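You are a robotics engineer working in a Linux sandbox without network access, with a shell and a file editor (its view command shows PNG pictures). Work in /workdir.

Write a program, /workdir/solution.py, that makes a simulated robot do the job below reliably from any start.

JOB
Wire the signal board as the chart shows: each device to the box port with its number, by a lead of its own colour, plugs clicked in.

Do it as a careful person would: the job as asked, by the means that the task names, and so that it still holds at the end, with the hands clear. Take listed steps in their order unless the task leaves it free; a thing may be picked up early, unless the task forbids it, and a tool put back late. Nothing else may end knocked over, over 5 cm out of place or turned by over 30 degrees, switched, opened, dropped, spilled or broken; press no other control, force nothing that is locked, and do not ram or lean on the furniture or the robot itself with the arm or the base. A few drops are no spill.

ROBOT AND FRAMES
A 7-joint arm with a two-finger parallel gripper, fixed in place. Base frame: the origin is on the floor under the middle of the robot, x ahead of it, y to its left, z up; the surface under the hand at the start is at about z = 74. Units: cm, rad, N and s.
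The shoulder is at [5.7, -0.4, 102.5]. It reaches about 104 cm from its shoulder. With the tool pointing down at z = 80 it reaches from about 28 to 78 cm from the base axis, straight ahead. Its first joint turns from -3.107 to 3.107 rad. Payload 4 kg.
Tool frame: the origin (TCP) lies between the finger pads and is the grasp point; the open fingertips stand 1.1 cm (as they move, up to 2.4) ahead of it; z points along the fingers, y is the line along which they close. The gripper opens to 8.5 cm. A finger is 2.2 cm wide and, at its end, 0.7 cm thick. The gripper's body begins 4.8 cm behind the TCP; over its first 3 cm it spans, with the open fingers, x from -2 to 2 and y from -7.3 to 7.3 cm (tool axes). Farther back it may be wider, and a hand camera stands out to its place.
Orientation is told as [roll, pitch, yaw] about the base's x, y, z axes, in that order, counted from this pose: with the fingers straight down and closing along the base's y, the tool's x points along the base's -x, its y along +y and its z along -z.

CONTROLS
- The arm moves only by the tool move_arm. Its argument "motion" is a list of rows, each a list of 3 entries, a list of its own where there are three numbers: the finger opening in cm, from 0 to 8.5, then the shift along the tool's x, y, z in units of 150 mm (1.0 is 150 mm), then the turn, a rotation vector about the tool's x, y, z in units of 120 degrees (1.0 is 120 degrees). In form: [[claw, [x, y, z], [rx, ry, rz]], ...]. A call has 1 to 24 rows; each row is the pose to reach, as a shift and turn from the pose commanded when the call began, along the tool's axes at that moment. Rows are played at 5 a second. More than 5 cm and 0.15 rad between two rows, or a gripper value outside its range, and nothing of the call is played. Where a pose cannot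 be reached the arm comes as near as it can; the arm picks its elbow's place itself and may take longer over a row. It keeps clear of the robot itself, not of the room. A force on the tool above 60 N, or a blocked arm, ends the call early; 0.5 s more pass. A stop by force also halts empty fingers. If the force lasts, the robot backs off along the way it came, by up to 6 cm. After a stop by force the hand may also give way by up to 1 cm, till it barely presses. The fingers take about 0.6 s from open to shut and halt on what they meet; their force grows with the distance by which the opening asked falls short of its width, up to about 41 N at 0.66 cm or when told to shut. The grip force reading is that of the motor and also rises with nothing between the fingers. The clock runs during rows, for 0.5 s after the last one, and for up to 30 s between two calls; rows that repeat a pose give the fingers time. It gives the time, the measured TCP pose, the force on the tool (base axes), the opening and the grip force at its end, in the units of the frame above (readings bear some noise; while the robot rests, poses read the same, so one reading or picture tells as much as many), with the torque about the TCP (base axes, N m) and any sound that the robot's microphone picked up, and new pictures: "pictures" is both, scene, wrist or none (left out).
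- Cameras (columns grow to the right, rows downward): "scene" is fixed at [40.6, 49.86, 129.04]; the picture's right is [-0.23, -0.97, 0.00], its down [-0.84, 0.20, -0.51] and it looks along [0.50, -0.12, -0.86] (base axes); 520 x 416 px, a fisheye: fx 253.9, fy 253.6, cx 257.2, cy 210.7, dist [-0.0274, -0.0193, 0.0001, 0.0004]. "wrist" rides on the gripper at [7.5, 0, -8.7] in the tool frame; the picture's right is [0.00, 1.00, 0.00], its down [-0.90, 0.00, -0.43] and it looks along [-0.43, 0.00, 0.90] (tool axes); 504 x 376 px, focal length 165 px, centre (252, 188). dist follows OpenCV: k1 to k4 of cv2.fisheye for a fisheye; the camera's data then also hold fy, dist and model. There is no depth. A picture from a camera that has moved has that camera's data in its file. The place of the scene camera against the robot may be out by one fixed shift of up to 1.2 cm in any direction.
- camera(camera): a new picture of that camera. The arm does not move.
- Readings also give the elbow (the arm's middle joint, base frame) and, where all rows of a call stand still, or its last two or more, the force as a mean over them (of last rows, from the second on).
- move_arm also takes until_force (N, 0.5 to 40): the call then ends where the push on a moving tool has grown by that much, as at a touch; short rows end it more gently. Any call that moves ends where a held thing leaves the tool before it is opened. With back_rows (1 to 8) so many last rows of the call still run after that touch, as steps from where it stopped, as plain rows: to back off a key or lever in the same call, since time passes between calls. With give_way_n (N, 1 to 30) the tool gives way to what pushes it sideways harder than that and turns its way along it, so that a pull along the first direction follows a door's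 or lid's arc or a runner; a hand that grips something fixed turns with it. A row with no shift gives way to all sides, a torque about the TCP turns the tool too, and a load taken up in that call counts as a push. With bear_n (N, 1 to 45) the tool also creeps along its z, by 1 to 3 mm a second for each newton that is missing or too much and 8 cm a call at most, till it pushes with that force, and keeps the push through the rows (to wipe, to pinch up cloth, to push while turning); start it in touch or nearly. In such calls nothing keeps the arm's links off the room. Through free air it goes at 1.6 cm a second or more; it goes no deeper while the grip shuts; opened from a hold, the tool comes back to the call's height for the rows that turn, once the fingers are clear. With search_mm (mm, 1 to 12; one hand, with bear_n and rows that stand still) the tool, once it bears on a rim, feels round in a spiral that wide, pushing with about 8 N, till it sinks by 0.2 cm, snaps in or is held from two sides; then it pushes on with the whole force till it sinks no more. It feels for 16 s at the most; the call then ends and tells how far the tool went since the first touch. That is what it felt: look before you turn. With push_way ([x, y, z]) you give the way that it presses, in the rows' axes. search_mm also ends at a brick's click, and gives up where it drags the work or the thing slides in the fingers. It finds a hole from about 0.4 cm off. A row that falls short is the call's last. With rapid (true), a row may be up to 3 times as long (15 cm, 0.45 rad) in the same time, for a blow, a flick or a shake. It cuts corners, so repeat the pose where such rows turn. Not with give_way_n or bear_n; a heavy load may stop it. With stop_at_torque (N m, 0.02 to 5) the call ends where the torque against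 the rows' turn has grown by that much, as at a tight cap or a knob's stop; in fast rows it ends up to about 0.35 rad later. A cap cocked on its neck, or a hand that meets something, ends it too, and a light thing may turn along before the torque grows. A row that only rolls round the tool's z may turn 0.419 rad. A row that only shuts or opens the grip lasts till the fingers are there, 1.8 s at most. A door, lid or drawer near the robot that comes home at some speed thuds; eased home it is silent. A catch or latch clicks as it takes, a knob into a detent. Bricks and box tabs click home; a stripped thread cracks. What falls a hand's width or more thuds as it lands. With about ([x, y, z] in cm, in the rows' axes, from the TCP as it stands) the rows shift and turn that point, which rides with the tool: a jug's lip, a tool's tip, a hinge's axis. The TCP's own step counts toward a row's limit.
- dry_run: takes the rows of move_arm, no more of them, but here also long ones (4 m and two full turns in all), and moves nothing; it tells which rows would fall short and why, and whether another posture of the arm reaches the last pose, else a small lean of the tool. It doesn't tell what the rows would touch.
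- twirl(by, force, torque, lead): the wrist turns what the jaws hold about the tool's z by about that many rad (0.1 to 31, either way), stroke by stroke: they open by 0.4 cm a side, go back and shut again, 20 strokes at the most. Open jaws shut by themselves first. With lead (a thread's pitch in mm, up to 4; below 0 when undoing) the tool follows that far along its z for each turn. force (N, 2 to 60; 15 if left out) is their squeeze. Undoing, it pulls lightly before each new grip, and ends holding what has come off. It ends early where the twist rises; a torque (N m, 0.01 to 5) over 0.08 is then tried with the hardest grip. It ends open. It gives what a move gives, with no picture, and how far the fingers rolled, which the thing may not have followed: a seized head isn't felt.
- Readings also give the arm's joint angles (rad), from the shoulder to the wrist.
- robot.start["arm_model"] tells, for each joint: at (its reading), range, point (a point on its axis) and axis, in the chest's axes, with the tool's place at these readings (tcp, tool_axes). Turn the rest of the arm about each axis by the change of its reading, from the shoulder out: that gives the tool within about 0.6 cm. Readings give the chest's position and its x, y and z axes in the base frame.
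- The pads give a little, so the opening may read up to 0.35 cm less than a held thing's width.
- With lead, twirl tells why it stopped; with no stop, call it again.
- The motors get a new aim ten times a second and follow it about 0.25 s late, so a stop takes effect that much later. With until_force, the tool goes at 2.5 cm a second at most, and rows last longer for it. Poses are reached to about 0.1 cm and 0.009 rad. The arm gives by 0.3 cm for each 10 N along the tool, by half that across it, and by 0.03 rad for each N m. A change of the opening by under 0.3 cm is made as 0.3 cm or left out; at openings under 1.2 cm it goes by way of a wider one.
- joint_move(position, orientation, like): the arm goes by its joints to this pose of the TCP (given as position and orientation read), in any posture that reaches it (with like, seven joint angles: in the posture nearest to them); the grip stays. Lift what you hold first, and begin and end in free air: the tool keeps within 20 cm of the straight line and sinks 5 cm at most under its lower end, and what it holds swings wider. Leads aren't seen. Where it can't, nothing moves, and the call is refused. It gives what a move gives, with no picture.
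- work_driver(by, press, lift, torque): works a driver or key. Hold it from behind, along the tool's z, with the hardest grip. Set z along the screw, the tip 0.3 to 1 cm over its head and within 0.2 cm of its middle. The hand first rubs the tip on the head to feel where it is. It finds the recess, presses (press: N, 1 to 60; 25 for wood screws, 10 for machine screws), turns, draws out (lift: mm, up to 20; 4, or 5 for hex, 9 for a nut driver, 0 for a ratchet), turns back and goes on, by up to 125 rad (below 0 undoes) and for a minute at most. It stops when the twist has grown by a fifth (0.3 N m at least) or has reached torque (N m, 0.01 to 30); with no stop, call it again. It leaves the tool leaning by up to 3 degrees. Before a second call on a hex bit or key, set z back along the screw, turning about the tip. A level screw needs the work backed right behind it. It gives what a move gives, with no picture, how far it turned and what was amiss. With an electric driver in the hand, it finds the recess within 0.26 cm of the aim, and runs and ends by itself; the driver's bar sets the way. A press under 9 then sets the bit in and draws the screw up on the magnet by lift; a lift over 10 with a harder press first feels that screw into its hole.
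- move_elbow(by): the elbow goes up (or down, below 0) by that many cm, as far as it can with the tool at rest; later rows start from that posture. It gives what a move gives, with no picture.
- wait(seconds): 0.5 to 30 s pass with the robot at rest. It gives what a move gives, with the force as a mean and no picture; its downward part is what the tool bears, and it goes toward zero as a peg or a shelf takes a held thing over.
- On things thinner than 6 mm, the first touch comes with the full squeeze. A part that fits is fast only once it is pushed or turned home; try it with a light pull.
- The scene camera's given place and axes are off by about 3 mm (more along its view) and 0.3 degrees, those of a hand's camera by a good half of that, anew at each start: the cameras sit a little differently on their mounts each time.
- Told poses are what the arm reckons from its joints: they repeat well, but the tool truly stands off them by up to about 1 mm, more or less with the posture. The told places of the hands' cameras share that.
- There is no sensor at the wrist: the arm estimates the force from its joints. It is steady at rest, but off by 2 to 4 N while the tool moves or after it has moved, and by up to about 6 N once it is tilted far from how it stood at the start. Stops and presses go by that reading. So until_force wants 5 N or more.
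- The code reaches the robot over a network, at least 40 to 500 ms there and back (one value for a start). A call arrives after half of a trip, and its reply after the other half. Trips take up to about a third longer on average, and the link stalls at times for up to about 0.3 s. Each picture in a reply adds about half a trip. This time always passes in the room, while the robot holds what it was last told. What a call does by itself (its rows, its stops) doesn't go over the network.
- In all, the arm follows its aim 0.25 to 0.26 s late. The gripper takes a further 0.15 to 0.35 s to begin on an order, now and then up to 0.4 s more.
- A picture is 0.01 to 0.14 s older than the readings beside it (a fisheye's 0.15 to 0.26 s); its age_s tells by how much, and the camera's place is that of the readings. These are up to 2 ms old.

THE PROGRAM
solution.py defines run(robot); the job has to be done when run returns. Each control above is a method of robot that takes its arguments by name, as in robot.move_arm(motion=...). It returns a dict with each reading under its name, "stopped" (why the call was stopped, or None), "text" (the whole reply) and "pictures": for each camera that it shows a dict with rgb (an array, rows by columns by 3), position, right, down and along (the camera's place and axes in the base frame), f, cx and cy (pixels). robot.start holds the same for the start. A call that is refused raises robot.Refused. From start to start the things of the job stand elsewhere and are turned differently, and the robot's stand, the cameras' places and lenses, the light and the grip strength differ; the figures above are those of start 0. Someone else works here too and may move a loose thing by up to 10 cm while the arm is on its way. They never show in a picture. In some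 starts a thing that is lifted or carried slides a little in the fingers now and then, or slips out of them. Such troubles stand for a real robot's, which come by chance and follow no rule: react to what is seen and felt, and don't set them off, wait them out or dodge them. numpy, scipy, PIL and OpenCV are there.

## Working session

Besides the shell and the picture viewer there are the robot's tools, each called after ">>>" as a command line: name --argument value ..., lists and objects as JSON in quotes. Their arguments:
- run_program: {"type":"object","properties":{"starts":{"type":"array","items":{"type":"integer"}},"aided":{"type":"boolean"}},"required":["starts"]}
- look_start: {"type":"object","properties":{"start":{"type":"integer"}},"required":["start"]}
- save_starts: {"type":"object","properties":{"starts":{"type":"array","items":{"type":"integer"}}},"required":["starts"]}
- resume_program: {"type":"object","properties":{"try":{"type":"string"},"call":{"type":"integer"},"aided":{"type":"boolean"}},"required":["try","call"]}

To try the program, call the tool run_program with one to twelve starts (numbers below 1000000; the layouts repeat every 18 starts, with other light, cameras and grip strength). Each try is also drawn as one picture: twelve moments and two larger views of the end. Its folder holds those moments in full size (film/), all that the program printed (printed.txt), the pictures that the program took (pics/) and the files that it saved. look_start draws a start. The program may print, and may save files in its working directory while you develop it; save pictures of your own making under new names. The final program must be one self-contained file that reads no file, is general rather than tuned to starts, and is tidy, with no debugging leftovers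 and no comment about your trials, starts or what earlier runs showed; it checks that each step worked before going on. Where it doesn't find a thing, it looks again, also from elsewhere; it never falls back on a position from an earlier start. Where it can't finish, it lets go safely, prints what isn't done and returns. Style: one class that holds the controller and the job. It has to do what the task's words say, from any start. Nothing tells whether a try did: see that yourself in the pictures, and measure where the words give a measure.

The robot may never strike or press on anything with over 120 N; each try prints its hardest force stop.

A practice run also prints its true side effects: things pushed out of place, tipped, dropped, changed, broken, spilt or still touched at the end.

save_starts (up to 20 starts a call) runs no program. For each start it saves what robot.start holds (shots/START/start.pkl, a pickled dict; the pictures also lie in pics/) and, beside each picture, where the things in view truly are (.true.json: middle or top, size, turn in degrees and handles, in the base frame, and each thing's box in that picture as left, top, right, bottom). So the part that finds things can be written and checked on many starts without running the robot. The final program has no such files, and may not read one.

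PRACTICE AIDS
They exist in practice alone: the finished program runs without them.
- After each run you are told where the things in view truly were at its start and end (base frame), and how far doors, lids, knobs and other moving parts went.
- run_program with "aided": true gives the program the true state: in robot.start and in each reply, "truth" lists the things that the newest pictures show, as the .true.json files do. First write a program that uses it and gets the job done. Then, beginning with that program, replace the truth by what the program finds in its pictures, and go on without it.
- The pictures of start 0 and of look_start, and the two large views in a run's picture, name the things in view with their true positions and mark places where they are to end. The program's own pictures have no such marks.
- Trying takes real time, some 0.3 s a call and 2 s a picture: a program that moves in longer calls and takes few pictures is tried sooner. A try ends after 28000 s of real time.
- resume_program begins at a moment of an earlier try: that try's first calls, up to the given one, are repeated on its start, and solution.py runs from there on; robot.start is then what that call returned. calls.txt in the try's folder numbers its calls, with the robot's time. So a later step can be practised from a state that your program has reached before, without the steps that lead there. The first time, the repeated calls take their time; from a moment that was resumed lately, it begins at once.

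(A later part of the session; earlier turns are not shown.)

```bash
cd /workdir; cat src/70_insert*
```

```text
    # -------------------------------------------------------------- plugging

    def upright_poses(self, point, bearings, held=None):
        """Tool poses that hold the plug pin down with its tip at the point, the hand standing off along the bearings."""
        held = held or self.held or USUAL_HOLD
        lean = -np.arctan2(held.way[0], held.way[2])
        axes = attitude(np.column_stack([bearings + np.pi * (lean > 0), 0 * bearings + lean, 0 * bearings]))
        return point - axes @ (held.centre + TIP * held.way), axes

    def rate_bearings(self, socket, held=None):
        """The bearings from which the hand might plug into a socket, and their costs."""
        bearings = np.radians(np.arange(-175, 180, 5))
        positions, axes = self.upright_poses(self.socket_point(socket) - PIN_LENGTH * UP, bearings, held)
        cost = sum(self.pose_cost(positions - back * axes[:, :, 2], axes, READY - 0.5, shyness=0.7) for back in (0, 6))
        finished_side = self.sweep * bearings > 0
        cost += np.abs(np.abs(bearings) - np.pi / 2) + (4.0 * ~finished_side if socket[0] == "device" else 1.2 * finished_side)
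        cost += sum(3 * ramp(np.abs(wrap(bearings - bearing)), 0.6, 0.2) for at, bearing in self.bad_bearings if at == socket)
        return bearings, cost + 3 * ramp(np.abs(bearings), 1.4, 0.7)

    def plan_insertion(self, socket, side=0):
        """The bearing from which the hand best reaches a socket, if need be from the given side."""
        bearings, cost = self.rate_bearings(socket)
        best = int(np.argmin(cost + 7 * (side * bearings < 0)))
        self.trace("insertion", socket, np.degrees(bearings[best]), cost[best])
        if not np.isfinite(cost[best]):
            raise Trouble("the socket cannot be reached")
        return bearings[best]

    def styles_for(self, socket, styles, discount):
        """These ways to pinch a plug, each made dearer by the trouble of reaching the socket in it."""
        extra = []
        for angle in np.radians([lean for lean, _, _ in styles]):
            held = Record(centre=USUAL_HOLD.centre * [np.sign(angle), 1, 1],
                          way=np.array([np.sign(angle) * np.cos(angle), 0, abs(np.sin(angle))]))
            extra.append(min(self.rate_bearings(socket, held)[1].min(), 20))
        return [(lean, flip, wish + more - min(extra) - discount) for (lean, flip, wish), more in zip(styles, extra)]

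    def hover(self, socket, bearing, height):
        positions, axes = self.upright_poses(self.socket_point(socket) + height * UP, np.array([bearing]))
        return self.station(positions[0], axes[0])

    def lane(self):
        return (self.edge + PLATE_SPAN[0]) / 2

    def spot_hanging_end(self, expected):
        """Where the held lead's other plug hangs, at the height expected; None if it does not show."""
        shot = self.shoot()
        u, v = grid(np.arange(-9, 9.1, 0.25), np.arange(-4, 4.1, 0.25))
        centres = expected + np.column_stack([u, v, 0 * u]) @ self.board.axes.T
        circle = level(np.arange(12) * np.pi / 6)
        pixels = self.project(shot, centres[:, None, None] + np.array([0.45 * circle, 1.7 * circle]))
        inside, around = sample(self.tint(shot, self.held.colour) * shot.free, pixels).mean(-1).T
        score = inside - 1.5 * around - 0.025 * np.hypot(u, v)
        for plug in self.loose:
            score[length(pixels.mean((1, 2)) - self.project(shot, plug.centre)) < 7] -= 0.3
        self.trace("HANGS", score.max(), np.array([u[np.argmax(score)], v[np.argmax(score)]]), self.to_board(expected))
        return centres[np.argmax(score)] if score.max() > 0.45 else None

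    def carry_lead(self, socket, bearing, bend, inwards):
        """Hoists a lead by its held plug, stands its free end in front of the board and goes to the device.

        The free end is stood this much nearer to the board than usual; gives that point.
        """
        goal = self.hover(socket, bearing, 2.0)
        side = -np.sign(bearing)
        offsets = np.arange(-4.0, 14.0)
        u = self.lane() + 1.2 + inwards
        spots = np.column_stack([0 * offsets + u, self.slot_v(socket[1]) + side * offsets, 0 * offsets - BOARD_HEIGHT])
        spot = spots[np.argmin(np.abs(offsets - 8) + 20 * ramp(self.room_at(self.from_board(spots)), 5.0, 0.0)), :2]
        along = heading_of(-side * self.board.axes[:, 1])
        slant = goal[4] + np.radians(42)
        inner = PLATE_SPAN[0] - 3

        def over(u, v, height, heading, lean):
            """The station from which the free end hangs over this spot."""
            offset = 7.5 * level(heading) - 2.0 * bend * level(heading - np.pi / 2)
            return np.array([*(self.from_board([u, v, height]) + offset), heading, lean, 0.0])

        def hoist(here):
            chains, extra = [], []
            u0, v0, _ = self.to_board(here[:3] - 7.5 * level(here[3]))
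            beside = u0 > inner and abs(v0) > PLATE_SPAN[2]
            start = np.array([max(u0, inner), np.sign(v0) * max(abs(v0), 30) if beside else v0])
            gate = np.array([inner, np.sign(v0) * 28]) if beside else spot
            for pull, swing, ease in zip(*grid([0.0, 0.3, 0.6, 1.0], [0.0, 0.5], [0.0, 0.35, 0.7])):
                hoisted = over(*(start + pull * (gate - start)), 30, here[3] + swing * (along - here[3]), slant)
                chain = [(here + hoisted) / 2 + [0, 0, 2, 0, 0, 0], hoisted]
                if beside:
                    chain.append(over(*gate, 30, (hoisted[3] + along) / 2, slant))
                chain.append(over(*spot, 29, along, slant))
                chains.append([here] + [self.eased(station, ease) for station in chain]
                              + [self.eased(over(*spot, 26.5, along, slant - 0.28), ease / 2)])
                extra.append(20 * pull + 10 * swing + 15 * ease)
            return chains, np.array(extra)

        def land(here):
            touching = here - [0, 0, 4, 0, 0.05, 0]
            stood = [over(*spot, height, along, goal[4] * share) for height, share in ((11, 1.0), (13, 0.7), (15, 0.3))]
            return [[here, touching, low, goal + [0, 0, 2.5, 0, 0, 0], goal] for low in stood], np.array([0, 10, 20])

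        if not self.take_route(hoist):
            raise Trouble("there is no way to the front of the board")
        self.note(self.robot.wait(seconds=3))
        expected = self.from_board([*spot, 26.5 - HANGING_LENGTH])
        seen = self.spot_hanging_end(expected)
        error = 0 if seen is None else (seen - expected) @ self.board.axes[:, 0]
        if abs(error) > 0.8:
            self.glide(self.aim[0] - np.clip(error, -6, 6) * self.board.axes[:, 0], step=0.45, rest=4)
        self.trace("hanging")
        if not self.take_route(land, step=1.5):
            raise Trouble("there is no way to the device")
        return self.from_board([*spot, -BOARD_HEIGHT])

    def carry_free_end(self, anchor, socket, bearing):
        """Takes the second plug over the first one to its socket."""
        goal = self.hover(socket, bearing, 2.0)
        base = self.socket_point(anchor)
        raising = np.sign(self.held.way[0])

        def plan(here):
            chains, extra = [], []
            for top, slant in zip(*grid([18.0, 15.0, 12.0], [0.7, 1.0, 0.4])):
                up = np.array([*here[:2], base[2] + 10, here[3], (here[4] + goal[4] + raising * slant) / 2, here[5] / 2])
                up[:2] += 0.2 * (base - here[:3])[:2]
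                over = np.array([*(base + self.board.axes @ [-3, 0, top]), goal[3], goal[4] + raising * slant, 0])
                above = np.array([*goal[:2], base[2] + top - 3, goal[3], goal[4] + raising * 0.35, 0])
                above[:2] += (2 * level(bearing) + 0.2 * (base - goal[:3]))[:2]
                chains.append([here, up, over, above, goal + [0, 0, 3, 0, 0, 0], goal])
                extra.append(3 * (18 - top) + 5 * abs(slant - 0.7))
            return chains, np.array(extra)

        if not self.take_route(plan, rest=2):
            raise Trouble("there is no way to the socket")

    def tip_height(self, socket):
        tip = self.position + self.axes @ (self.held.centre + TIP * self.held.way)
        return tip[2] - self.socket_point(socket)[2]

    def peck(self, socket, position, axes, clear, force):
        """Lowers the pin at one spot till it bears with this force; gives how high its tip then is over the board."""
        over = position + clear * UP
        lifted = np.append(self.aim[0][:2], over[2])
        self.play(self.line(lifted, axes, 1.0) + self.line(over, axes, 1.0, (lifted, axes)))
        self.glide(position + (clear - 0.7 - 0.1 * force) * UP, step=0.12, until_force=force)
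        return self.tip_height(socket)

    def feel_top(self, socket, position, axes, force):
        """The height at which the pin's tip meets the top beside the socket, where no cable lies."""
        surface = self.peck(socket, position - 1.4 * self.board.axes[:, 0], axes, 0.7, force)
        if surface > 0.25:
            surface = min(surface, self.peck(socket, position + 1.15 * self.board.axes[:, 0], axes, surface + 0.4, force))
        return surface

    def find_hole(self, socket, position, axes, surface, count, force):
        """Feels for the socket with the pin at so many spots round a pose; gives the pose that fits, or None."""
        across = axes[:, 1]
        out = np.cross(across, UP)
        spots = np.column_stack(grid(np.arange(-4, 5), np.arange(-2, 3))).astype(float)
        spots[:, 0] += spots[:, 1] % 2 / 2
        spots *= [0.25, 0.21]
        for a, b in spots[np.argsort(np.hypot(spots[:, 0], 1.7 * spots[:, 1]), kind="stable")][:count]:
            shift = a * out + b * across
            height = self.peck(socket, position + shift, axes, surface + 0.05 * force, force)
            self.trace("peck", float(round(height - surface, 2)))
            if height < surface - 0.12 - 0.01 * force:
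                self.trace("PECKS", socket, round(surface, 2), "@", np.array([a, b]), force)
                return position + shift
        self.trace("pecks", surface, "@", force)
        return None

    def straighten(self, socket, offset, surface):
        """Turns the hand about the pin in the socket, as a plug that was found this far off sits askew in the fingers."""
        if length(offset) > 0.2:
            position, axes = self.aim
            pivot = self.socket_point(socket) + (surface - 0.3) * UP
            tilt = turn(np.cross(UP, -0.5 * offset) / TIP)
            self.glide(pivot + tilt @ (position - pivot), tilt @ axes, step=0.3)

    def sweep_aside(self, position, axes, entry):
        """Lifts the plug and slides it low across the socket from the entry's side, to push cables out of its way."""
        start = position + self.board.axes @ entry
        if not np.isfinite(self.pose_cost(start[None], axes[None], READY - 0.5)[0]):
            return False
        lifted = np.append(self.position[:2], position[2] + 4)
        self.play(self.line(lifted, axes, 1.0) + self.line(start + 4 * UP, axes, 1.0, (lifted, axes)))
        self.glide(start + 0.25 * UP, step=0.4, until_force=7)
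        self.glide(position + 0.45 * (position - start) + 0.25 * UP, step=0.4, until_force=8)
        return True

    def push_home(self, socket, surface, pushes):
        """Pushes the plug in, rocking it in widening circles, as it jams unless it stands straight."""
        position, axes = self.aim
        straight = position + axes @ self.held.centre
        drift = np.zeros(3)
        for radius, force in pushes:
            sink = np.clip(0.07 * (force + self.idle - self.reply["ft_force"][2]), 0.05, 0.7)
            position = position - np.clip(0.6 * drift, -0.1, 0.1) - sink * UP
            circle = [(position + radius * level(a), axes) for a in np.linspace(0, 2.25 * np.pi, 10 * (radius > 0))]
            self.play(self.line(position, axes, 0.25) + circle + [(position, axes)])
            drift = (self.position + self.axes @ self.held.centre - straight) * [1, 1, 0]
            self.trace("push", "%.2f/%.0f" % (self.tip_height(socket) - surface, self.reply["ft_force"][2] - self.idle))
            if self.clicked or self.tip_height(socket) < surface - PIN_LENGTH - 0.7:
                break
        self.trace("PUSH", self.clicked, "@", (self.position + self.axes @ self.held.centre - self.socket_point(socket))[:2], (straight - self.socket_point(socket))[:2])
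        self.glide(self.position + 0.05 * UP, axes, step=0.5)
        return self.clicked

    def insert(self, socket, bearing):
        """Plugs the held plug into a socket, lets go and backs away."""
        self.check_hold()
        self.idle = self.reply["ft_force"][2]
        self.clicked = False
        positions, axes = self.upright_poses(self.socket_point(socket), np.array([bearing]))
        position, axes = positions[0], axes[0]
        hole, surface = position, 0.0
        for entry, count, force in PROBES:
            if entry and not self.sweep_aside(hole + min(surface, 0.2) * UP, axes, np.multiply(entry, [1, self.sweep, 1])):
                continue
            surface = self.feel_top(socket, hole, axes, force)
            if surface < -0.3 - 0.025 * force:
                raise Trouble("the plug has turned in the fingers")
            found = self.find_hole(socket, hole, axes, surface, count, force)
            if found is not None:
                hole = found
                self.straighten(socket, hole - position, surface)
                if self.push_home(socket, surface, PUSHES):
                    break
            self.check_hold()
        else:
            self.bad_bearings.append((socket, bearing))
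            raise Trouble("the plug did not click in")
        self.seated.add(socket)
        self.leave(socket, bearing)

    def leave(self, socket, bearing):
        """Lets go of a seated plug; where its lead catches on the hand, notes both of its plugs as strained."""
        self.grip(READY - 0.5)
        self.held = None
        if not self.back_away(socket, bearing):
            wire, = (wire for wire in self.wires if socket in (wire.device, wire.port))
            self.strained.update({end: wire for end in self.seated_of(wire)})
        self.opening = READY

    def back_away(self, socket, bearing):
        """Draws the open fingers off a seated plug and out of reach of the leads; False if one pulled at the hand.

        A lead with both ends in may have looped round the hand, mostly from below,
        so the hand first rises at a port, and tries other ways out where it feels a pull.
        """
        position, axes = self.aim
        back, out = -axes[:, 2], level(bearing)
        side = axes[:, 1] * np.sign(axes[:, 1] @ self.board.axes[:, 0]) * (1 if socket[0] == "port" else -1)
        clear = position + 3.2 * back + 0.3 * out
        steps = [9 * UP, 5 * UP, 6.5 * side, 6 * UP - 4 * side, 3 * side + 2 * UP]
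        steps.insert(3 if socket[0] == "port" else 0, 0 * UP)
        legs = np.array([7 * back + 3 * out + 3 * UP, 8 * back + 2 * UP, 3 * back + 7 * UP, 5 * back])
        free = True
        self.glide(clear, axes, step=1.5)
        for start in clear + np.array(steps):
            goals = start + np.vstack([np.zeros(3), legs])
            possible = np.isfinite(self.pose_cost(goals, np.array([axes] * len(goals)), READY, margin=0.3))
            if not (possible[0] and possible[1:].any()):
                continue
            if self.feel_way(start, axes):
                if self.feel_way(start + legs[np.argmax(possible[1:])], axes):
                    return free
                self.glide(start, axes, step=1.5)
            self.trace("SNAG", start - clear, self.position - start)
            free = False
            self.glide(clear, axes, step=1.5)
        self.glide(clear + 3 * back + 5 * UP, step=0.5)
        return free

    def feel_way(self, position, axes):
        """Moves slowly towards a pose; False if something held the hand back."""
        return self.glide(position, axes, step=0.5, until_force=7.5) or not self.reply["stopped"]

    def pinch_seated(self, socket, wire, side):
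        """Pinches a plug in its socket, in a grasp fit for plugging; gives the bearing of the hand."""
        self.seated.remove(socket)
        try:
            bearing, tip = self.plan_insertion(socket, side), self.socket_point(socket) - PIN_LENGTH * UP
            positions, axes = self.upright_poses(tip, np.array([bearing]))
            self.bad_bearings.append((socket, bearing))
            self.pinch(Record(colour=wire.colour, centre=tip + TIP * UP, way=-UP),
                       Record(position=positions[0], axes=axes[0], opening=READY, width=2 * PLUG_RADIUS,
                              on_table=False, tolerance=0.55, for_plugging=True))
            self.bad_bearings.pop()
        finally:
            self.seated.add(socket)
        return bearing

    def unplug(self, socket, wire):
        """Takes a plug out of its socket again."""
        self.pinch_seated(socket, wire, -wire.bend)
        self.glide(self.aim[0] + 3 * UP, step=1.0)
        if self.popped or self.still_holds():
            self.seated.remove(socket)
        self.popped = False
        self.check_hold()

    def press_again(self, socket, wire):
        """Pushes home a plug that may have been drawn part of the way out."""
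        self.trace("PRESS", socket)
        bearing = self.pinch_seated(socket, wire, 0)
        self.idle, self.clicked = self.reply["ft_force"][2], False
        self.push_home(socket, 0.0, PUSHES[:5])
        self.leave(socket, bearing)
```

```bash
cd /workdir; cat src/80_job* src/99_tail*; cat dev_common.py d_a.py
```

```text
    # ------------------------------------------------------------------- job

    def trace(self, *words):
        pass

    def survey(self):
        """Finds the board, the chart and the leads, and calibrates the hand's camera on the way."""
        self.take_ready_posture()
        self.grip(READY)
        for x, y in ((58, 6), (58, -20), (58, 30), (45, 0), (72, 0)):
            shot = self.look(np.array([x, y, self.table + BOARD_HEIGHT]), 44, 0, 0.25)
            if shot:
                self.read_white(shot)
                self.board = self.spot_board(shot)
            if self.board:
                break
        else:
            raise Trouble("the board was not found")
        self.chart = Record(origin=self.board.origin, axes=self.board.axes, low=(20, -60, -9), high=(60, 60, 28))
        overview = shot
        for aside in (0, 15, -15):
            shot = self.look(self.from_board([26, aside, 0]), 48, 0, 0.7)
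            if shot and self.find_chart(shot):
                break
        views = [self.look(self.from_board([3, v, 0]), distance, heading, lean) for v, distance, heading, lean in
                 ((4, 20, 1.5, 0.35), (0, 21, 0, 0.1), (0, 20, 0, 0.65), (-4, 20, -1.5, 0.35))]
        height = self.feel_height()
        scans = [self.look(self.from_board([u, v, -BOARD_HEIGHT]), 30, 0, 0.1) for u, v in
                 ((-4, -28), (18, -28), (18, 30), (-4, 30))]
        views, scans = [s for s in views if s], [s for s in scans if s]
        if not self.calibrate(views + scans, height):
            raise Trouble("the board could not be measured")
        self.find_edge(overview)
        self.wires = self.read_wiring(views)
        if not self.wires:
            raise Trouble("the labels could not be read")
        self.sweep = 1 if self.to_board(self.arm.point[0])[1] < 0 else -1
        self.wires.sort(key=lambda wire: self.sweep * wire.port[1])
        u, v = np.meshgrid(np.arange(self.edge - 3, 40, 0.4), np.arange(-60, 60, 0.4), indexing="ij")
        self.ground = self.from_board(np.stack([u, v, 0 * u + 0.3 - BOARD_HEIGHT], -1))
        self.clutter = np.zeros(u.shape, bool)
        for shot in scans:
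            self.take_stock(shot)

    def scan(self, point, distance=28):
        shot = self.look(point, distance, heading_of(point), 0.15, strict=0.5)
        return self.take_stock(shot) if shot else []

    def scan_table(self):
        for u, v in ((-4, -28), (18, -30), (18, 30), (-4, 30), (-12, 0), (30, 36), (30, -36), (4, 48), (4, -48), (17, 0)):
            self.scan(self.from_board([u, v, -BOARD_HEIGHT]), 30)

    def best_of(self, plugs, rate, styles):
        """The plug with the least sum of its rating and its grasp's cost, and that grasp, if it has one."""
        plugs = sorted((plug for plug in plugs if np.isfinite(rate(plug))), key=rate)
        best = (np.inf, plugs[0] if plugs else None, None)
        for plug in plugs:
            grasp = rate(plug) < best[0] and self.any_grasp(plug, styles)
            if grasp and rate(plug) + grasp.cost < best[0]:
                best = (rate(plug) + grasp.cost, plug, grasp)
        return best[1:]

    def search(self, wire, points, rate):
        """Looks round each point in turn for a plug in any attitude; gives the first and its grasp, if it has one."""
        for point, lean in points:
            plugs = self.inspect(wire.colour, point, self.board.axes[:, 1], 8.0, heading_of(self.board.axes[:, 0]), 5.0, lean)
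            plugs = [plug for plug in plugs if np.isfinite(rate(plug))]
            if plugs and self.seated_of(wire):
                plugs = [min(plugs, key=rate)]
            if plugs:
                return self.best_of(plugs, rate, wire.styles)
        return None, None

    def surroundings(self, point):
        """Points on the table that cover the area round this one, nearest first, each with a lean to look at it."""
        u, v, _ = self.to_board(point)
        places = [(np.clip(u + a, self.lane(), 18), v + b, 1 - BOARD_HEIGHT) for a in (0, -11, 11) for b in (0, -11, 11)]
        places = sorted(set(places), key=lambda place: np.hypot(place[0] - u, place[1] - v))
        return [(point, 0.2) for point in self.from_board(places)]

    @staticmethod
    def is_known(plug, others):
        return any(length(plug.centre - other.centre) < 1.2 and plug.way @ other.way > 0.9 for other in others)

    def find_lead(self, wire, bend):
        """A plug of a loose lead of the wire's colour, and a grasp for it if it could be measured and has one.

        Leads in front of the board go first, then those on the side where it is finished, while few arch in the way.
        """
        free_ends = [other.end for other in self.wires if other.colour == wire.colour and len(self.seated_of(other)) == 1]

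        def rate(plug):
            u, v, _ = self.to_board(plug.centre)
            if any(length(plug.centre - end) < 2.5 for end in free_ends):
                return np.inf
            in_lane = u < PLATE_SPAN[0] and abs(v) < PLATE_SPAN[2] + 3
            return u / 3 - 9 * (1.3 if in_lane else self.sweep * np.sign(v)) - 2.5 * bend * self.bend_of(plug)

        while self.stale:
            self.scan(self.stale.pop())
        if wire.end is not None:
            point, wire.end = wire.end, None
            plug, grasp = self.search(wire, self.surroundings(point),
                                      lambda p: np.inf if self.is_known(p, wire.others) else length(p.centre - point) / 2)
            if plug:
                wire.bend = self.bend_of(plug) or wire.bend * (length(plug.centre - point) < 2.5)
                return plug, grasp
        scanned = False
        for _ in range(5):
            plug, grasp = self.best_of([p for p in self.loose if p.colour == wire.colour], rate, wire.styles)
            if plug and (grasp is None or self.missed(plug) >= 2):
                return plug, None
            if plug:
                self.trace("chosen", plug.colour, self.to_board(plug.centre), np.degrees(heading_of(plug.way)), grasp.for_plugging, self.bend_of(plug))
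                rough, heading = plug, heading_of(plug.centre)
                heading += 0.5 * wrap(heading_of(rough.way) - heading) * grasp.for_plugging
                plugs = self.inspect(wire.colour, rough.centre, unit(np.cross(UP, rough.way)), 2.0, heading, 3.5)
                plug, grasp = self.best_of(plugs, lambda p: 3 * length(p.centre - rough.centre), wire.styles)
                if plug is None:
                    self.misses.append(rough.centre)
                    self.forget(rough)
                    self.scan(rough.centre)
            elif scanned:
                places = [(u, v, 1 - BOARD_HEIGHT) for u in (self.lane() + 2, 2, 13) for v in (-22, -11, 0, 11, 22)]
                plug, grasp = self.search(wire, [(point, 0.2) for point in self.from_board(places)], rate)
            else:
                self.scan_table()
                scanned = True
            if plug:
                wire.bend = self.bend_of(plug)
                return plug, grasp
        wire.steps += 3
        raise Trouble("no %s lead could be found" % wire.colour)

    def hangs_over_edge(self, point):
        """Whether a lead was last seen crossing the table's front edge near this point."""
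        local = self.to_board(self.ground)
        strip = (np.abs(local[..., 0] - self.edge - 0.3) < 0.5) & (np.abs(local[..., 1] - self.to_board(point)[1]) < 10)
        return self.clutter[strip].sum() >= 3

    def find_free_end(self, wire, anchor):
        """The measured second plug of a lead that has one end in the anchor socket, and a grasp for it."""
        base = self.socket_point(anchor)

        def rate(plug):
            lying = plug.centre[2] < self.table + PLUG_RADIUS + 0.1
            if self.is_known(plug, wire.others) or length(plug.centre - base) > 28 or (lying and self.bend_of(plug)):
                return np.inf
            return length(plug.centre - wire.end) / 4 + 3 * lying + 2 * ramp(plug.way @ unit(base - plug.centre), 0, 0.7)

        places = [place for place in self.surroundings(wire.end) if length(place[0] - base) < 24]
        places.insert(1, (self.from_board([PLATE_SPAN[0] - 0.6, self.to_board(wire.end)[1], 2.5 - BOARD_HEIGHT]), 0.7))
        plug, grasp = self.search(wire, places, rate)
        if grasp:
            return plug, grasp
        wire.inwards = np.clip(wire.inwards + (2.7 if self.hangs_over_edge(wire.end) else -1.5), -2.0, 3.5)
        return None, None

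    def take_lead(self, wire):
        """Takes a loose lead by one plug; False if it first had to be laid within reach."""
        plug, grasp = self.find_lead(wire, -np.sign(self.plan_insertion(wire.device)))
        wire.end = plug.centre
        wire.others = [p for p in self.loose if p.colour == wire.colour and length(p.centre - plug.centre) > 5.5]
        if grasp is None or self.missed(plug) >= 2 or (wire.moves < 3 and grasp.cost > 10) or (wire.moves == 0 and plug.score < 0.8):
            wire.moves += 1
            place = self.draw_aside(plug)
            if place is not None:
                wire.end = place
                return False
        if grasp is None:
            self.forget(plug)
            wire.end = None
            raise Trouble("the plug cannot be got at")
        self.take(plug, grasp)
        self.stale.append(plug.centre - 4 * plug.way)
        self.loose = [p for p in self.loose if p.colour != plug.colour or length(p.centre - plug.centre) > 5.5]
        if not grasp.for_plugging:
            wire.end, wire.moves = self.lay_within_reach(wire.styles, wire.bend), wire.moves + 1
            return False
        self.clutter &= segment_distance(self.ground, plug.centre + 2 * plug.way, plug.centre - 17 * plug.way) > 6
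        return True

    def plug_first_end(self, wire):
        bearing = self.plan_insertion(wire.device, -wire.bend)
        wire.end = self.carry_lead(wire.device, bearing, wire.bend, wire.inwards)
        wire.moves, wire.places = 0, []
        self.insert(wire.device, bearing)

    def seated_of(self, wire):
        return [socket for socket in (wire.device, wire.port) if socket in self.seated]

    def advance(self, wire):
        """Takes the next step that a wire needs."""
        if self.held is not None:
            self.let_go()
        if not self.seated_of(wire):
            wire.styles = self.styles_for(wire.device, STEEP, wire.moves)
            if self.take_lead(wire):
                self.plug_first_end(wire)
            return
        anchor, = self.seated_of(wire)
        socket = wire.port if anchor == wire.device else wire.device
        wire.styles = self.styles_for(socket, SHALLOW, 2 * wire.moves)
        plug, grasp = self.find_free_end(wire, anchor) if wire.moves < 4 else (None, None)
        self.trace("FREE END", self.to_board(wire.end)[:2], plug and (self.to_board(plug.centre) + [0, 0, 4], np.degrees([heading_of(plug.way), np.arcsin(plug.way[2])]), grasp.for_plugging))
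        if plug is None:
            self.forgive(wire.end)
            self.unplug(anchor, wire)
            self.plug_first_end(wire)
            return
        wire.end, wire.moves = plug.centre, wire.moves + 1
        self.take(plug, grasp)
        if grasp.for_plugging:
            bearing = self.plan_insertion(socket)
            self.carry_free_end(anchor, socket, bearing)
            self.insert(socket, bearing)
        else:
            wire.end = self.stand_free_end(wire)

    def let_go(self):
        """Lowers the held plug onto what is under it and opens the fingers; gives its place."""
        tip = self.position + self.axes @ (self.held.centre + TIP * self.held.way)
        self.glide(self.position - max(tip[2] - self.table - PLUG_RADIUS, 0) * UP, step=0.4, until_force=7)
        place = self.position + self.axes @ self.held.centre
        self.withdraw()
        return place

    def recover(self, wire):
        """Gets the hand free after a step that failed, laying down what it holds."""
        if self.held is not None:
            place = self.position + self.axes @ self.held.centre
            if not self.seated_of(wire):
                way = np.linspace(wire.end, place, 1 + int(length(place - wire.end) / 20 + 0.7))
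                self.stale += [np.append(point[:2], self.table) for point in way]
            wire.end = place
            self.grip(0.0)
            if self.still_holds():
                self.glide(self.aim[0] + 4 * UP, step=1.0)
                try:
                    wire.end = self.stand_free_end(wire) if self.seated_of(wire) else self.lay_within_reach(STEEP, wire.bend)
                except Trouble:
                    wire.end = self.let_go()
                return
        self.withdraw()
        if self.awkwardness(self.joints) > 2.5:
            self.take_ready_posture()

    def is_empty(self, shot, socket):
        """Whether a picture from nearly above shows the socket's colourless hole, and not just yellow blurred with blue."""
        point, circle = self.socket_point(socket), level(np.arange(12) * np.pi / 6)
        sight = self.eye(shot)[0] - point
        pixels = self.project(shot, point + np.multiply.outer([0.15, 1.0, 0.55], circle))
        if length(sight[:2]) > 0.45 * sight[2] or sample(shot.free, pixels).min() < 0.9:
            return False
        hole, ring, _ = np.ptp(sample(shot.rgb / self.white, pixels), axis=-1)
        light = np.percentile(shot.rgb.max(-1)[shot.free > 0], 80)
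        blurred = min(sample(self.tint(shot, colour), pixels[2]).max() for colour in ("yellow", "blue")) > 0.25
        return not blurred and hole.mean() < max(0.48 * np.percentile(ring, 30), 0.07 * light)

    def check_sockets(self, known):
        """Looks whether a plug has been pulled out; the known loose plugs are not that one.

        If one was heard, it looks twice and one picture is proof; else it takes two.
        """
        heard, self.popped, count, sightings = self.popped, False, len(self.seated), []
        places = [self.socket_local(socket)[1] for socket in self.seated] or [0.0]
        for u, margin, way in ((6.5, 2, self.sweep), (9.0, -2, -self.sweep)):
            for v in np.linspace(min(places) - margin, max(places) + margin, 2 + int(np.ptp(places) / 8))[::way]:
                shot = self.look(self.from_board([u, v, 0]), 29, heading_of(self.board.axes[:, 0]), 0.1)
                sightings += [socket for socket in self.seated if shot and self.is_empty(shot, socket)]
            for wire in self.wires:
                for socket in self.seated_of(wire):
                    if sightings.count(socket) >= (1 if heard else 2):
                        self.trace("EMPTY", socket)
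                        self.seated.remove(socket)
                        wire.end, wire.moves = self.socket_point(socket), 0
                        wire.others = [plug for plug in known if plug.colour == wire.colour]
            if len(self.seated) < count or not (heard or sightings):
                break

    def next_wire(self, last):
        """The wire to work on: the last one while it is under way, else the first that is not done."""
        waiting = [wire for wire in self.wires if len(self.seated_of(wire)) < 2 and wire.steps < 14]
        if any(wire is last for wire in waiting) and self.seated_of(last):
            return last
        return min(waiting, key=lambda wire: wire.steps // 8, default=None)

    def work(self):
        """Takes step after step till every wire is done and seen to be so, or has used up its steps."""
        wire, unchecked = self.next_wire(None), False
        while wire:
            known = list(self.loose)
            wire.steps += 1
            if not self.attempt(self.advance, wire):
                self.attempt(self.recover, wire)
            unchecked |= self.next_wire(wire) is None
            for _ in range(8):
                if self.strained and not self.popped:
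                    socket, its_wire = self.strained.popitem()
                    if socket in self.seated and not self.attempt(self.press_again, socket, its_wire):
                        self.attempt(self.withdraw)
                elif self.popped or unchecked:
                    unchecked = not self.attempt(self.check_sockets, known)
            wire = self.next_wire(wire)

    def attempt(self, step, *arguments):
        """Whether a step went through; if not, it says why."""
        try:
            step(*arguments)
        except Trouble as trouble:
            print("Trouble:", trouble)
            self.trace("TROUBLE", trouble)
            return False
        return True

    def run(self):
        try:
            self.survey()
            self.work()
        except Trouble as trouble:
            print("Stopped:", trouble)
        try:
            if self.held is not None:
                self.let_go()
            self.glide(self.raised(self.here(), 32, 0, 0)[:3])
        except Trouble as trouble:
            print("The hand could not be taken clear:", trouble)
        undone = [wire.port[1] + 1 for wire in self.wires if len(self.seated_of(wire)) < 2]
        if not self.wires:
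            print("Not done: no device is wired.")
        elif undone:
            print("Not done: the leads to ports", ", ".join(map(str, sorted(undone))))
        else:
            print("Every device is wired to its port.")


def run(robot):
    SignalBoardJob(robot).run()


import pickle, time, sys, traceback
np.set_printoptions(precision=2, suppress=True, linewidth=220)
LOG = open("log.txt", "w")
class Counter:
    def __init__(self, robot, n=0):
        self.__dict__.update(r=robot, n=n, start=robot.start, Refused=robot.Refused, last=None)
    def __getattr__(self, name):
        f = getattr(self.r, name)
        def call(**k):
            self.n += 1
            self.last = f(**k)
            return self.last
        return call
class DevBase(SignalBoardJob):
    def __init__(self, robot, state=None):
        self.t0 = time.time(); self.shots = []
        if state:
            d = pickle.load(open(state, "rb")); n = d.pop("n")
            self.__dict__.update(d); self.robot = Counter(robot, n)
            if "position" in robot.start: self.note(robot.start)
        else:
            super().__init__(Counter(robot))
    def checkpoint(self, name):
        d = {k: v for k, v in self.__dict__.items() if k not in ("robot", "shots", "t0", "reply")}
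        d["n"] = self.robot.n
        d["reply"] = {k: v for k, v in self.reply.items() if k != "pictures"}
        pickle.dump(d, open("ck_%s.pkl" % name, "wb")); self.log("CHECKPOINT", name, "call", self.robot.n)
    def log(self, *a):
        print("[%5.0f %4.0f]" % (self.reply["time"], time.time() - self.t0), *a, file=LOG, flush=True)
    def note(self, reply):
        super().note(reply)
        h = reply.get("heard")
        if h and h != "snap": self.log("HEARD", h, "call", getattr(self.robot, "n", 0))
    def shoot(self):
        s = super().shoot()
        self.shots.append(Record(rgb=s.rgb.astype(np.uint8), f=s.f, tcp=s.tcp, tool=s.tool, centre=s.centre, time=self.reply["time"], joints=self.joints, truth=self.robot.last.get("truth")))
        s.id = len(self.shots) - 1
        return s
    def play(self, poses, opening=None, **o):
        ok = super().play(poses, opening, **o)
        if not ok and not ("until_force" in o and self.reply["stopped"]):
            self.log("play failed:", self.position, self.joints, [l[:160] for l in self.reply["text"].split("\n") if l.startswith(("stopped", "out of"))])
        return ok
    def swing(self, p, a, j):
        t = self.reply["time"]; q = self.joints
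        ok = super().swing(p, a, j); self.log("swing", ok, "%.1fs" % (self.reply["time"] - t)); return ok
    def raise_elbow(self):
        t = self.reply["time"]; q = self.joints; p = self.position
        super().raise_elbow(); self.log("elbow", q, "->", self.joints, self.position - p, "%.1fs" % (self.reply["time"] - t))
    def dump(self, **extra):
        pickle.dump(dict(shots=self.shots, board=self.board, mount=self.mount, chart=self.chart, table=self.table, white=self.white, edge=self.edge, **extra), open("dump.pkl", "wb"))
    bits = []
    def trace(self, *a):
        if a[0] in ("peck", "push"): return self.bits.append(a[1])
        if a[0] == "measured":
            for p in a[1]: self.log("measured", self.to_board(p.centre) + [0, 0, 4], np.degrees([heading_of(p.way), np.arcsin(p.way[2])]), round(float(p.score), 2), "#%d" % (len(self.shots) - 1))
            return
        if any(isinstance(x, str) and x == "@" for x in a):
            bits = " ".join(map(str, self.bits)) if a[0] == "PUSH" else list(self.bits); self.bits.clear()
            a = [bits if isinstance(x, str) and x == "@" else x for x in a]
        self.log(*[np.round(x, 2) if isinstance(x, (float, np.floating)) else x for x in a], "#%d" % (len(self.shots) - 1))
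    def scene(self):
        return self.robot.camera(camera="scene")
    def things(self, colour, near=None, reach=34, fresh=True):
        r = self.scene() if fresh else self.robot.last
        out = []
        for t in r.get("truth") or []:
            if colour in t["name"] and ("plug" in t["name"] or "lead" in t["name"]):
                c = np.array(t["centre"])
                if near is None or length(c - near) < reach:
                    b = self.to_board(c) + [0, 0, 4]
                    if "plug" in t["name"]: out.append("P(%.1f %.1f %.1f t%d)" % (*b, t.get("tilt", 0)))
                    else: out.append("L(%.0f %.0f %.0f)" % tuple(b))
        return " ".join(out)
    def lead_state(self, A, reply=None):
        r = reply or self.robot.last
        T = r.get("truth") or []
        for t in T:
            if "lead" in t["name"]:
                c = np.array(t["corners"])
                for cc in (c, c[::-1]):
                    if length(cc[0] - A) < 3.6:
                        ps = [p for p in T if "plug" in p["name"] and length(np.array(p["centre"]) - cc[-1]) < 3.2]
                        ps.sort(key=lambda p: abs(length(np.array(p["centre"]) - cc[-1]) - 2.67))
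                        B = np.array(ps[0]["centre"]) if ps else None
                        return cc, B
        return None, None
    def lead_text(self, A, sock):
        cc, B = self.lead_state(A)
        if cc is None: return "unseen"
        s = self.socket_local(sock) - [0, 0, 4]
        f = lambda p: "(%.0f %.0f %.0f)" % tuple(self.to_board(p) - s)
        if B is None: return "tail%s" % f(cc[-1]) + " via " + f(cc[1]) + f(cc[2])
        w = unit(B - cc[-1])
        return "B(%5.1f %5.1f %4.1f h%4d p%3d)" % (*(self.to_board(B - 0.425 * w) - s), np.degrees(heading_of(w)), np.degrees(np.arcsin(w[2]))) + " via " + f(cc[1]) + f(cc[2])
class Dev(DevBase):
    LIMIT = 3600
    def trace(self, *a):
        if a[0] == "FREE END" and self.robot.last.get("truth") is not None:
            a = a + ("|", self.lead_text(self.socket_point(self.wire.device) + 2.1 * UP, self.wire.device), "bend", self.wire.bend)
        super().trace(*a)
    def check_sockets(self, known):
        super().check_sockets(known); self.trace("looked")
    def work(self):
        self.log("survey", self.board.origin, len(self.loose)); super().work()
    def attempt(self, step, *a):
        import io, contextlib
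        with contextlib.redirect_stdout(io.StringIO()): return super().attempt(step, *a)
    def advance(self, wire):
        self.wire = wire
        if wire.steps == 1:
            wire.steps = 0; self.checkpoint("w%d" % [w is wire for w in self.wires].index(True)); wire.steps = 1
        if wire.steps > 12 or self.reply["time"] > self.LIMIT: raise SystemExit
        super().advance(wire)
def run(robot):
    j = Dev(robot)
    try:
        j.run(); j.log("END", len(j.seated))
    except SystemExit: j.log("STOPPED")
    except Exception:
        j.log(traceback.format_exc()[-900:])
    j.dump()
```

```bash
cd /workdir; cat sm.py; python3 sm.py 060 61 | cut -c1-220 | tail -90
```

```text
import sys,glob,re
# compact summary of logs: sm.py run-number [starts]
for d in sorted(glob.glob('/workdir/runs/%s_start*'%sys.argv[1]),key=lambda d:int(d.split('start')[1])):
    st=d.split('start')[1]
    if len(sys.argv)>2 and st not in sys.argv[2:]: continue
    out=[]
    for l in open(d+'/log.txt'):
        m=re.match(r'\[ *(\d+) +\d+\] (.*)',l)
        if not m:
            if l.strip(): out.append('\n   '+l.strip()[:150])
            continue
        t,b=m.groups(); k=b.split()[0]; sh=b.split('#')[-1] if '#' in b else ''
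        if k=='CHECKPOINT': out.append('\n %s@%s/%ss'%(b.split()[1],b.split()[3],t))
        elif k=='chosen': out.append('pick'+('' if 'True' in b else '(crude)'))
        elif k=='PECKS':
            s=re.match(r"PECKS \('(.)\w+', (\d)\) (\S+) \[(.*?)\]",b); out.append('%s%s:%d'%(s[1],s[2],len(s[4].split(',')))+('' if abs(float(s[3]))<0.25 else '(s%s)'%s[3]))
        elif k=='PUSH': out[-1]+='/%d%s'%(b.count('/'),'' if 'True' in b else ' NOCLICK')
        elif k=='FREE':
            n=[float(x) for x in re.findall(r'-?\d+\.?\d*',b.split('|')[0].split('#')[0])]
            if 'None' in b: out.append('B:none#%s'%sh+' '+b.split('|')[-1].split('via')[0].strip()*('|' in b))
            else: out.append('B(%.1f %.0f h%d p%d)%s'%(n[2],n[3],n[5],n[6],'' if 'True' in b else 'crude'))
        elif k=='TROUBLE': out.append('!%s#%s'%(b[8:].split(' #')[0].replace('the ','')[-42:],sh))
        elif k=='HANGS':
            n=[float(x) for x in re.findall(r'-?\d+\.?\d*',b)]; out.append('h?#%s'%sh if n[0]<0.45 else 'h%+.0f'%n[1])
        elif k=='pecks': out.append('x')
        elif k=='set': out.append('set')
        elif k=='MET': out.append('MET')
        elif k=='drawn': out.append('drawn')
        elif k in('cable','swing','measured','insertion','closing','hanging','grip','pecks','survey'): pass
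        elif k=='elbow': out.append('e')
        elif 'held t' in b: out.append('SLIP')
        else: out.append(b[:110])
    print('== start',st,' '.join(out))
== start 61 
 w0@26/62s pick(crude) set h-1 d7:1/2 B(-11.1 -13 h-121 p-7) p8:2/3 
 w1@99/241s pick pick(crude) drawn e across #27 e set h+3 d5:1/2 B(-6.2 7 h-164 p-47)crude set B(-14.3 -11 h-45 p13) e e !there is no way to socket#35 set B(-12.4 -13 h-59 p11) p7:2/3 
 w2@241/590s pick(crude) set h+0 d8:1/3 B(-8.9 -12 h-149 p-33) p6:2/3 
 w3@315/772s pick(crude) pick(crude) drawn set set h-0 d6:1/4 B(-5.8 -7 h-127 p-43)crude e e set B(-8.6 -11 h-120 p-26) p5:8/10 NOCLICK p5:1/3 
 w4@481/1168s pick(crude) set e h-1 e d4:1/3 B(-7.7 -8 h145 p-26) p4:2/3 
 w5@558/1358s pick(crude) set h+4 d2:3/3 B(-8.4 14 h168 p-34) p3:2/3 
 w6@636/1551s pick(crude) set h+2 d0:1/3 B(-6.3 18 h-156 p-24)crude SLIP !t tool; commanded pose is now measured one#98 B(-13.2 13 h100 p0) SLIP !plug slipped out of fingers#100 SLIP B(-12.7 12 h108 p0) p2:9/3 
 w7@757/1836s pick(crude) e !fingers did not close on plug alone#107 !fingers did not close on plug alone#111 !fingers did not close on plug alone#115 !fingers did not close on plug alone#117 MET !fingers met something b
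 w8@908/2225s drawn h-2 d1:1/10 NOCLICK d1:3(s-0.32)/10 NOCLICK d1:1(s-0.37)/10 NOCLICK !plug has turned in fingers#135 across #135 set h+4 d1:3/10 NOCLICK d1:1/10 NOCLICK d1:7(s-0.42)/10 NOCLICK !plug has turned in fing
```

```bash
cd /workdir; sed -n '/CHECKPOINT w7/,$p' runs/060_start61/log.txt | cut -c1-260 | grep -v "measured" | head -90
```

```text
[ 1836 1937] CHECKPOINT w7 call 757
[ 1836 1938] insertion ('device', 3) -175.0 4.94 #102
[ 1841 1945] chosen blue [-1.28 26.84 -3.2 ] -80.0 False 1.0 #103
[ 1859 1958] cable 0.71 12.25 -1.38 0.3 -7.13 #107
[ 1862 1959] elbow [ 0.16  0.8  -0.58  1.55  0.56  0.84 -0.46] -> [ 0.3   0.74 -0.33  1.56  0.33  0.78 -0.28] [-0.05 -0.01  0.09] 3.4s
[ 1873 1964] closing #107
[ 1879 1970] grip 0.67 29.5 [0.02 0.08 2.22] [-1.  0. -0.] 0.0 [99.38 -0.    0.34] #107
[ 1879 1970] TROUBLE the fingers did not close on the plug alone #107
[ 1883 1973] insertion ('device', 3) -175.0 4.94 #107
[ 1902 1988] cable 0.6 9.25 3.12 0.3 -6.05 #111
[ 1914 1995] closing #111
[ 1920 2002] grip 0.67 29.8 [-0.01  0.03  2.25] [-1. -0. -0.] 0.0 [107.52   0.11  -0.  ] #111
[ 1920 2002] TROUBLE the fingers did not close on the plug alone #111
[ 1924 2005] insertion ('device', 3) -175.0 4.94 #111
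[ 1942 2019] cable 0.63 8.5 3.5 0.3 -6.28 #115
[ 1955 2025] closing #115
[ 1961 2032] grip 0.67 30.2 [0.01 0.04 2.22] [-1.  0.  0.] 0.0 [110.61  -0.11  -0.29] #115
[ 1961 2032] TROUBLE the fingers did not close on the plug alone #115
[ 1965 2035] insertion ('device', 3) -175.0 4.94 #115
[ 1988 2051] closing #117
[ 1990 2053] grip 0.0 19.9 [-2.07  0.97  2.1 ] [ 0.52 -0.56  0.65] 15.2 [-111.59   44.29   13.29] #117
[ 1990 2053] TROUBLE the fingers did not close on the plug alone #117
[ 1994 2055] insertion ('device', 3) -175.0 4.94 #117
[ 2018 2071] MET [0.18 0.1  0.53] [0.06 0.37 0.93] [1.2 2.7 7.7] None call 825 #119
[ 2018 2071] TROUBLE the fingers met something beside the plug #119
[ 2021 2074] insertion ('device', 3) -175.0 4.94 #119
[ 2043 2092] closing #121
[ 2046 2094] grip 0.0 18.2 [-2.34 -0.39  1.68] [0.47 0.56 0.68] 13.29 [-46.73  55.58   0.52] #121
[ 2046 2094] TROUBLE the fingers did not close on the plug alone #121
[ 2050 2097] insertion ('device', 3) -175.0 4.94 #121
[ 2070 2111] closing #123
[ 2072 2112] grip 1.52 29.6 [-0.03  0.02  1.79] [-1.    0.    0.01] 6.1 [111.47  -0.29   0.11] #123
[ 2085 2123] set down [ 9.1 30.  -3.2] -40.0 0.0 4.29 #123
[ 2085 2123] insertion ('device', 3) -175.0 4.94 #123
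[ 2110 2137] closing #126
[ 2112 2138] grip 1.57 30.2 [-0.61 -0.01  1.66] [0.47 0.   0.88] -3.4 [-38.48  61.88   0.  ] #126
[ 2114 2140] insertion ('device', 3) -145.0 3.91 #126
[ 2126 2150] HANGS 0.88 [-0.25 -0.5 ] [-10.7  12.2   2.5] #127
[ 2126 2150] hanging #127
[ 2144 2167] PECKS ('device', 3) 0.03 [-0.26] [0. 0.] 6 #127
[ 2149 2173] PUSH True -0.52/6 -0.70/16 -1.09/11 [0.04 0.07] [0.04 0.07] #127
[ 2169 2189] FREE END [-10.7  12.2] (array([-8.73, 11.79,  1.62]), array([-170.97,  -31.58]), True) | tail(7 -4 9) via (0 4 8)(9 -0 8) bend 1.0 #129
[ 2179 2192] closing #129
[ 2180 2193] grip 1.57 30.1 [-0.11 -0.02  1.91] [-0.91 -0.01  0.41] 1.41 [  3.19   8.02 -13.01] #129
[ 2182 2195] insertion ('port', 1) 110.0 0.65 #129
[ 2204 2219] PECKS ('port', 1) -0.11 [-0.03, -0.34] [-0.25  0.  ] 6 #129
[ 2210 2225] PUSH True -0.50/5 -0.64/12 -1.09/15 [ 0.03 -0.07] [ 0.04 -0.11] #129
[ 2225 2232] CHECKPOINT w8 call 908
[ 2225 2233] insertion ('device', 1) -170.0 5.29 #129
[ 2238 2242] cable 0.59 4.0 0.0 0.8 -5.9 #132
[ 2250 2249] closing #132
[ 2252 2250] grip 0.32 29.8 [0.   0.02 1.72] [-1.  0.  0.] 0.0 [109.98  -0.23  -0.23] #132
[ 2262 2257] drawn [5.17 1.88 0.  ] #132
[ 2262 2257] insertion ('device', 1) -170.0 5.29 #132
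[ 2283 2267] closing #134
[ 2285 2268] grip 1.57 29.8 [-0.55  0.06  1.92] [0.69 0.   0.72] 0.11 [-64.21  46.29   0.  ] #134
[ 2287 2270] insertion ('device', 1) -175.0 4.77 #134
[ 2297 2279] HANGS 0.86 [-1.5 -0.5] [-10.7  20.6   2.5] #135
[ 2300 2281] hanging #135
[ 2324 2304] PECKS ('device', 1) 0.06 [-0.29] [0. 0.] 6 #135
[ 2346 2325] PUSH False -0.50/6 -0.66/15 -0.69/18 -0.62/19 -0.62/20 -0.83/19 -0.83/19 -0.99/19 -0.99/26 -1.12/24 [ 0.13 -0.01] [ 0.07 -0.  ] #135
[ 2368 2348] PECKS ('device', 1) -0.32 [-0.02, -0.01, -0.58] [0.25 0.  ] 11 #135
[ 2391 2368] PUSH False -0.60/10 -0.67/16 -0.69/19 -0.73/20 -0.73/20 -0.73/20 -0.73/21 -0.75/22 -0.74/25 -0.77/25 [ 0.15 -0.  ] [ 0.11 -0.04] #135
[ 2410 2393] PECKS ('device', 1) -0.37 [-0.37] [0. 0.] 6 #135
[ 2434 2414] PUSH False -0.53/6 -0.71/16 -0.73/18 -0.79/19 -0.79/21 -0.81/19 -0.81/20 -0.85/23 -0.84/24 -0.89/25 [0.32 0.05] [0.22 0.02] #135
[ 2449 2432] TROUBLE the plug has turned in the fingers #135
[ 2452 2434] across #135
[ 2476 2459] set down [ 3.1 27.  -3.2] -40.0 0.0 4.89 #135
[ 2476 2460] insertion ('device', 1) -170.0 5.29 #135
[ 2500 2473] closing #140
[ 2502 2474] grip 1.52 30.4 [-0.75  0.04  1.87] [ 0.47 -0.    0.88] 1.52 [-36.07  64.4    0.11] #140
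[ 2504 2475] insertion ('device', 1) -140.0 4.98 #140
[ 2514 2485] HANGS 0.81 [ 4. -4.] [-10.7  20.6   2.5] #141
[ 2518 2489] hanging #141
[ 2543 2520] PECKS ('device', 1) 0.07 [-0.05, -0.03, -0.29] [0.25 0.  ] 6 #141
[ 2566 2554] PUSH False -0.51/6 -0.66/15 -0.70/20 -0.74/20 -0.74/20 -0.77/19 -0.77/21 -0.88/19 -0.89/26 -0.98/24 [0.23 0.17] [0.19 0.11] #141
[ 2579 2569] PECKS ('device', 1) -0.2 [-0.54] [0. 0.] 11 #141
[ 2603 2604] PUSH False -0.56/10 -0.69/17 -0.70/19 -0.72/20 -0.72/20 -0.82/19 -0.83/21 -0.91/20 -0.91/25 -1.07/24 [0.12 0.13] [0.14 0.1 ] #141
[ 2644 2665] PECKS ('device', 1) -0.42 [-0.04, 0.01, -0.03, -0.02, 0.01, -0.1, -0.29] [0.12 0.21] 6 #141
[ 2667 2701] PUSH False -0.28/8 -0.56/14 -0.66/18 -0.69/18 -0.70/19 -0.71/19 -0.70/21 -0.73/20 -0.74/25 -0.76/25 [0.3  0.16] [0.22 0.05] #141
[ 2682 2720] TROUBLE the plug has turned in the fingers #141
[ 2686 2723] across #141
[ 2704 2739] set down [ 3.1 27.  -3.2] -40.0 0.0 4.43 #141
[ 2704 2739] insertion ('device', 1) -170.0 5.29 #141
[ 2734 2758] closing #146
[ 2736 2759] grip 1.52 29.7 [-0.65 -0.04  1.79] [0.47 0.   0.88] 0.61 [-35.61  54.49   0.23] #146
[ 2738 2760] insertion ('device', 1) -140.0 4.93 #146
[ 2748 2769] HANGS 0.09 [ 8.  -2.5] [-10.7  20.6   2.5] #147
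[ 2748 2769] hanging #147
[ 2773 2797] PECKS ('device', 1) 0.02 [-0.02, -0.0, -0.31] [0.25 0.  ] 6 #147
```

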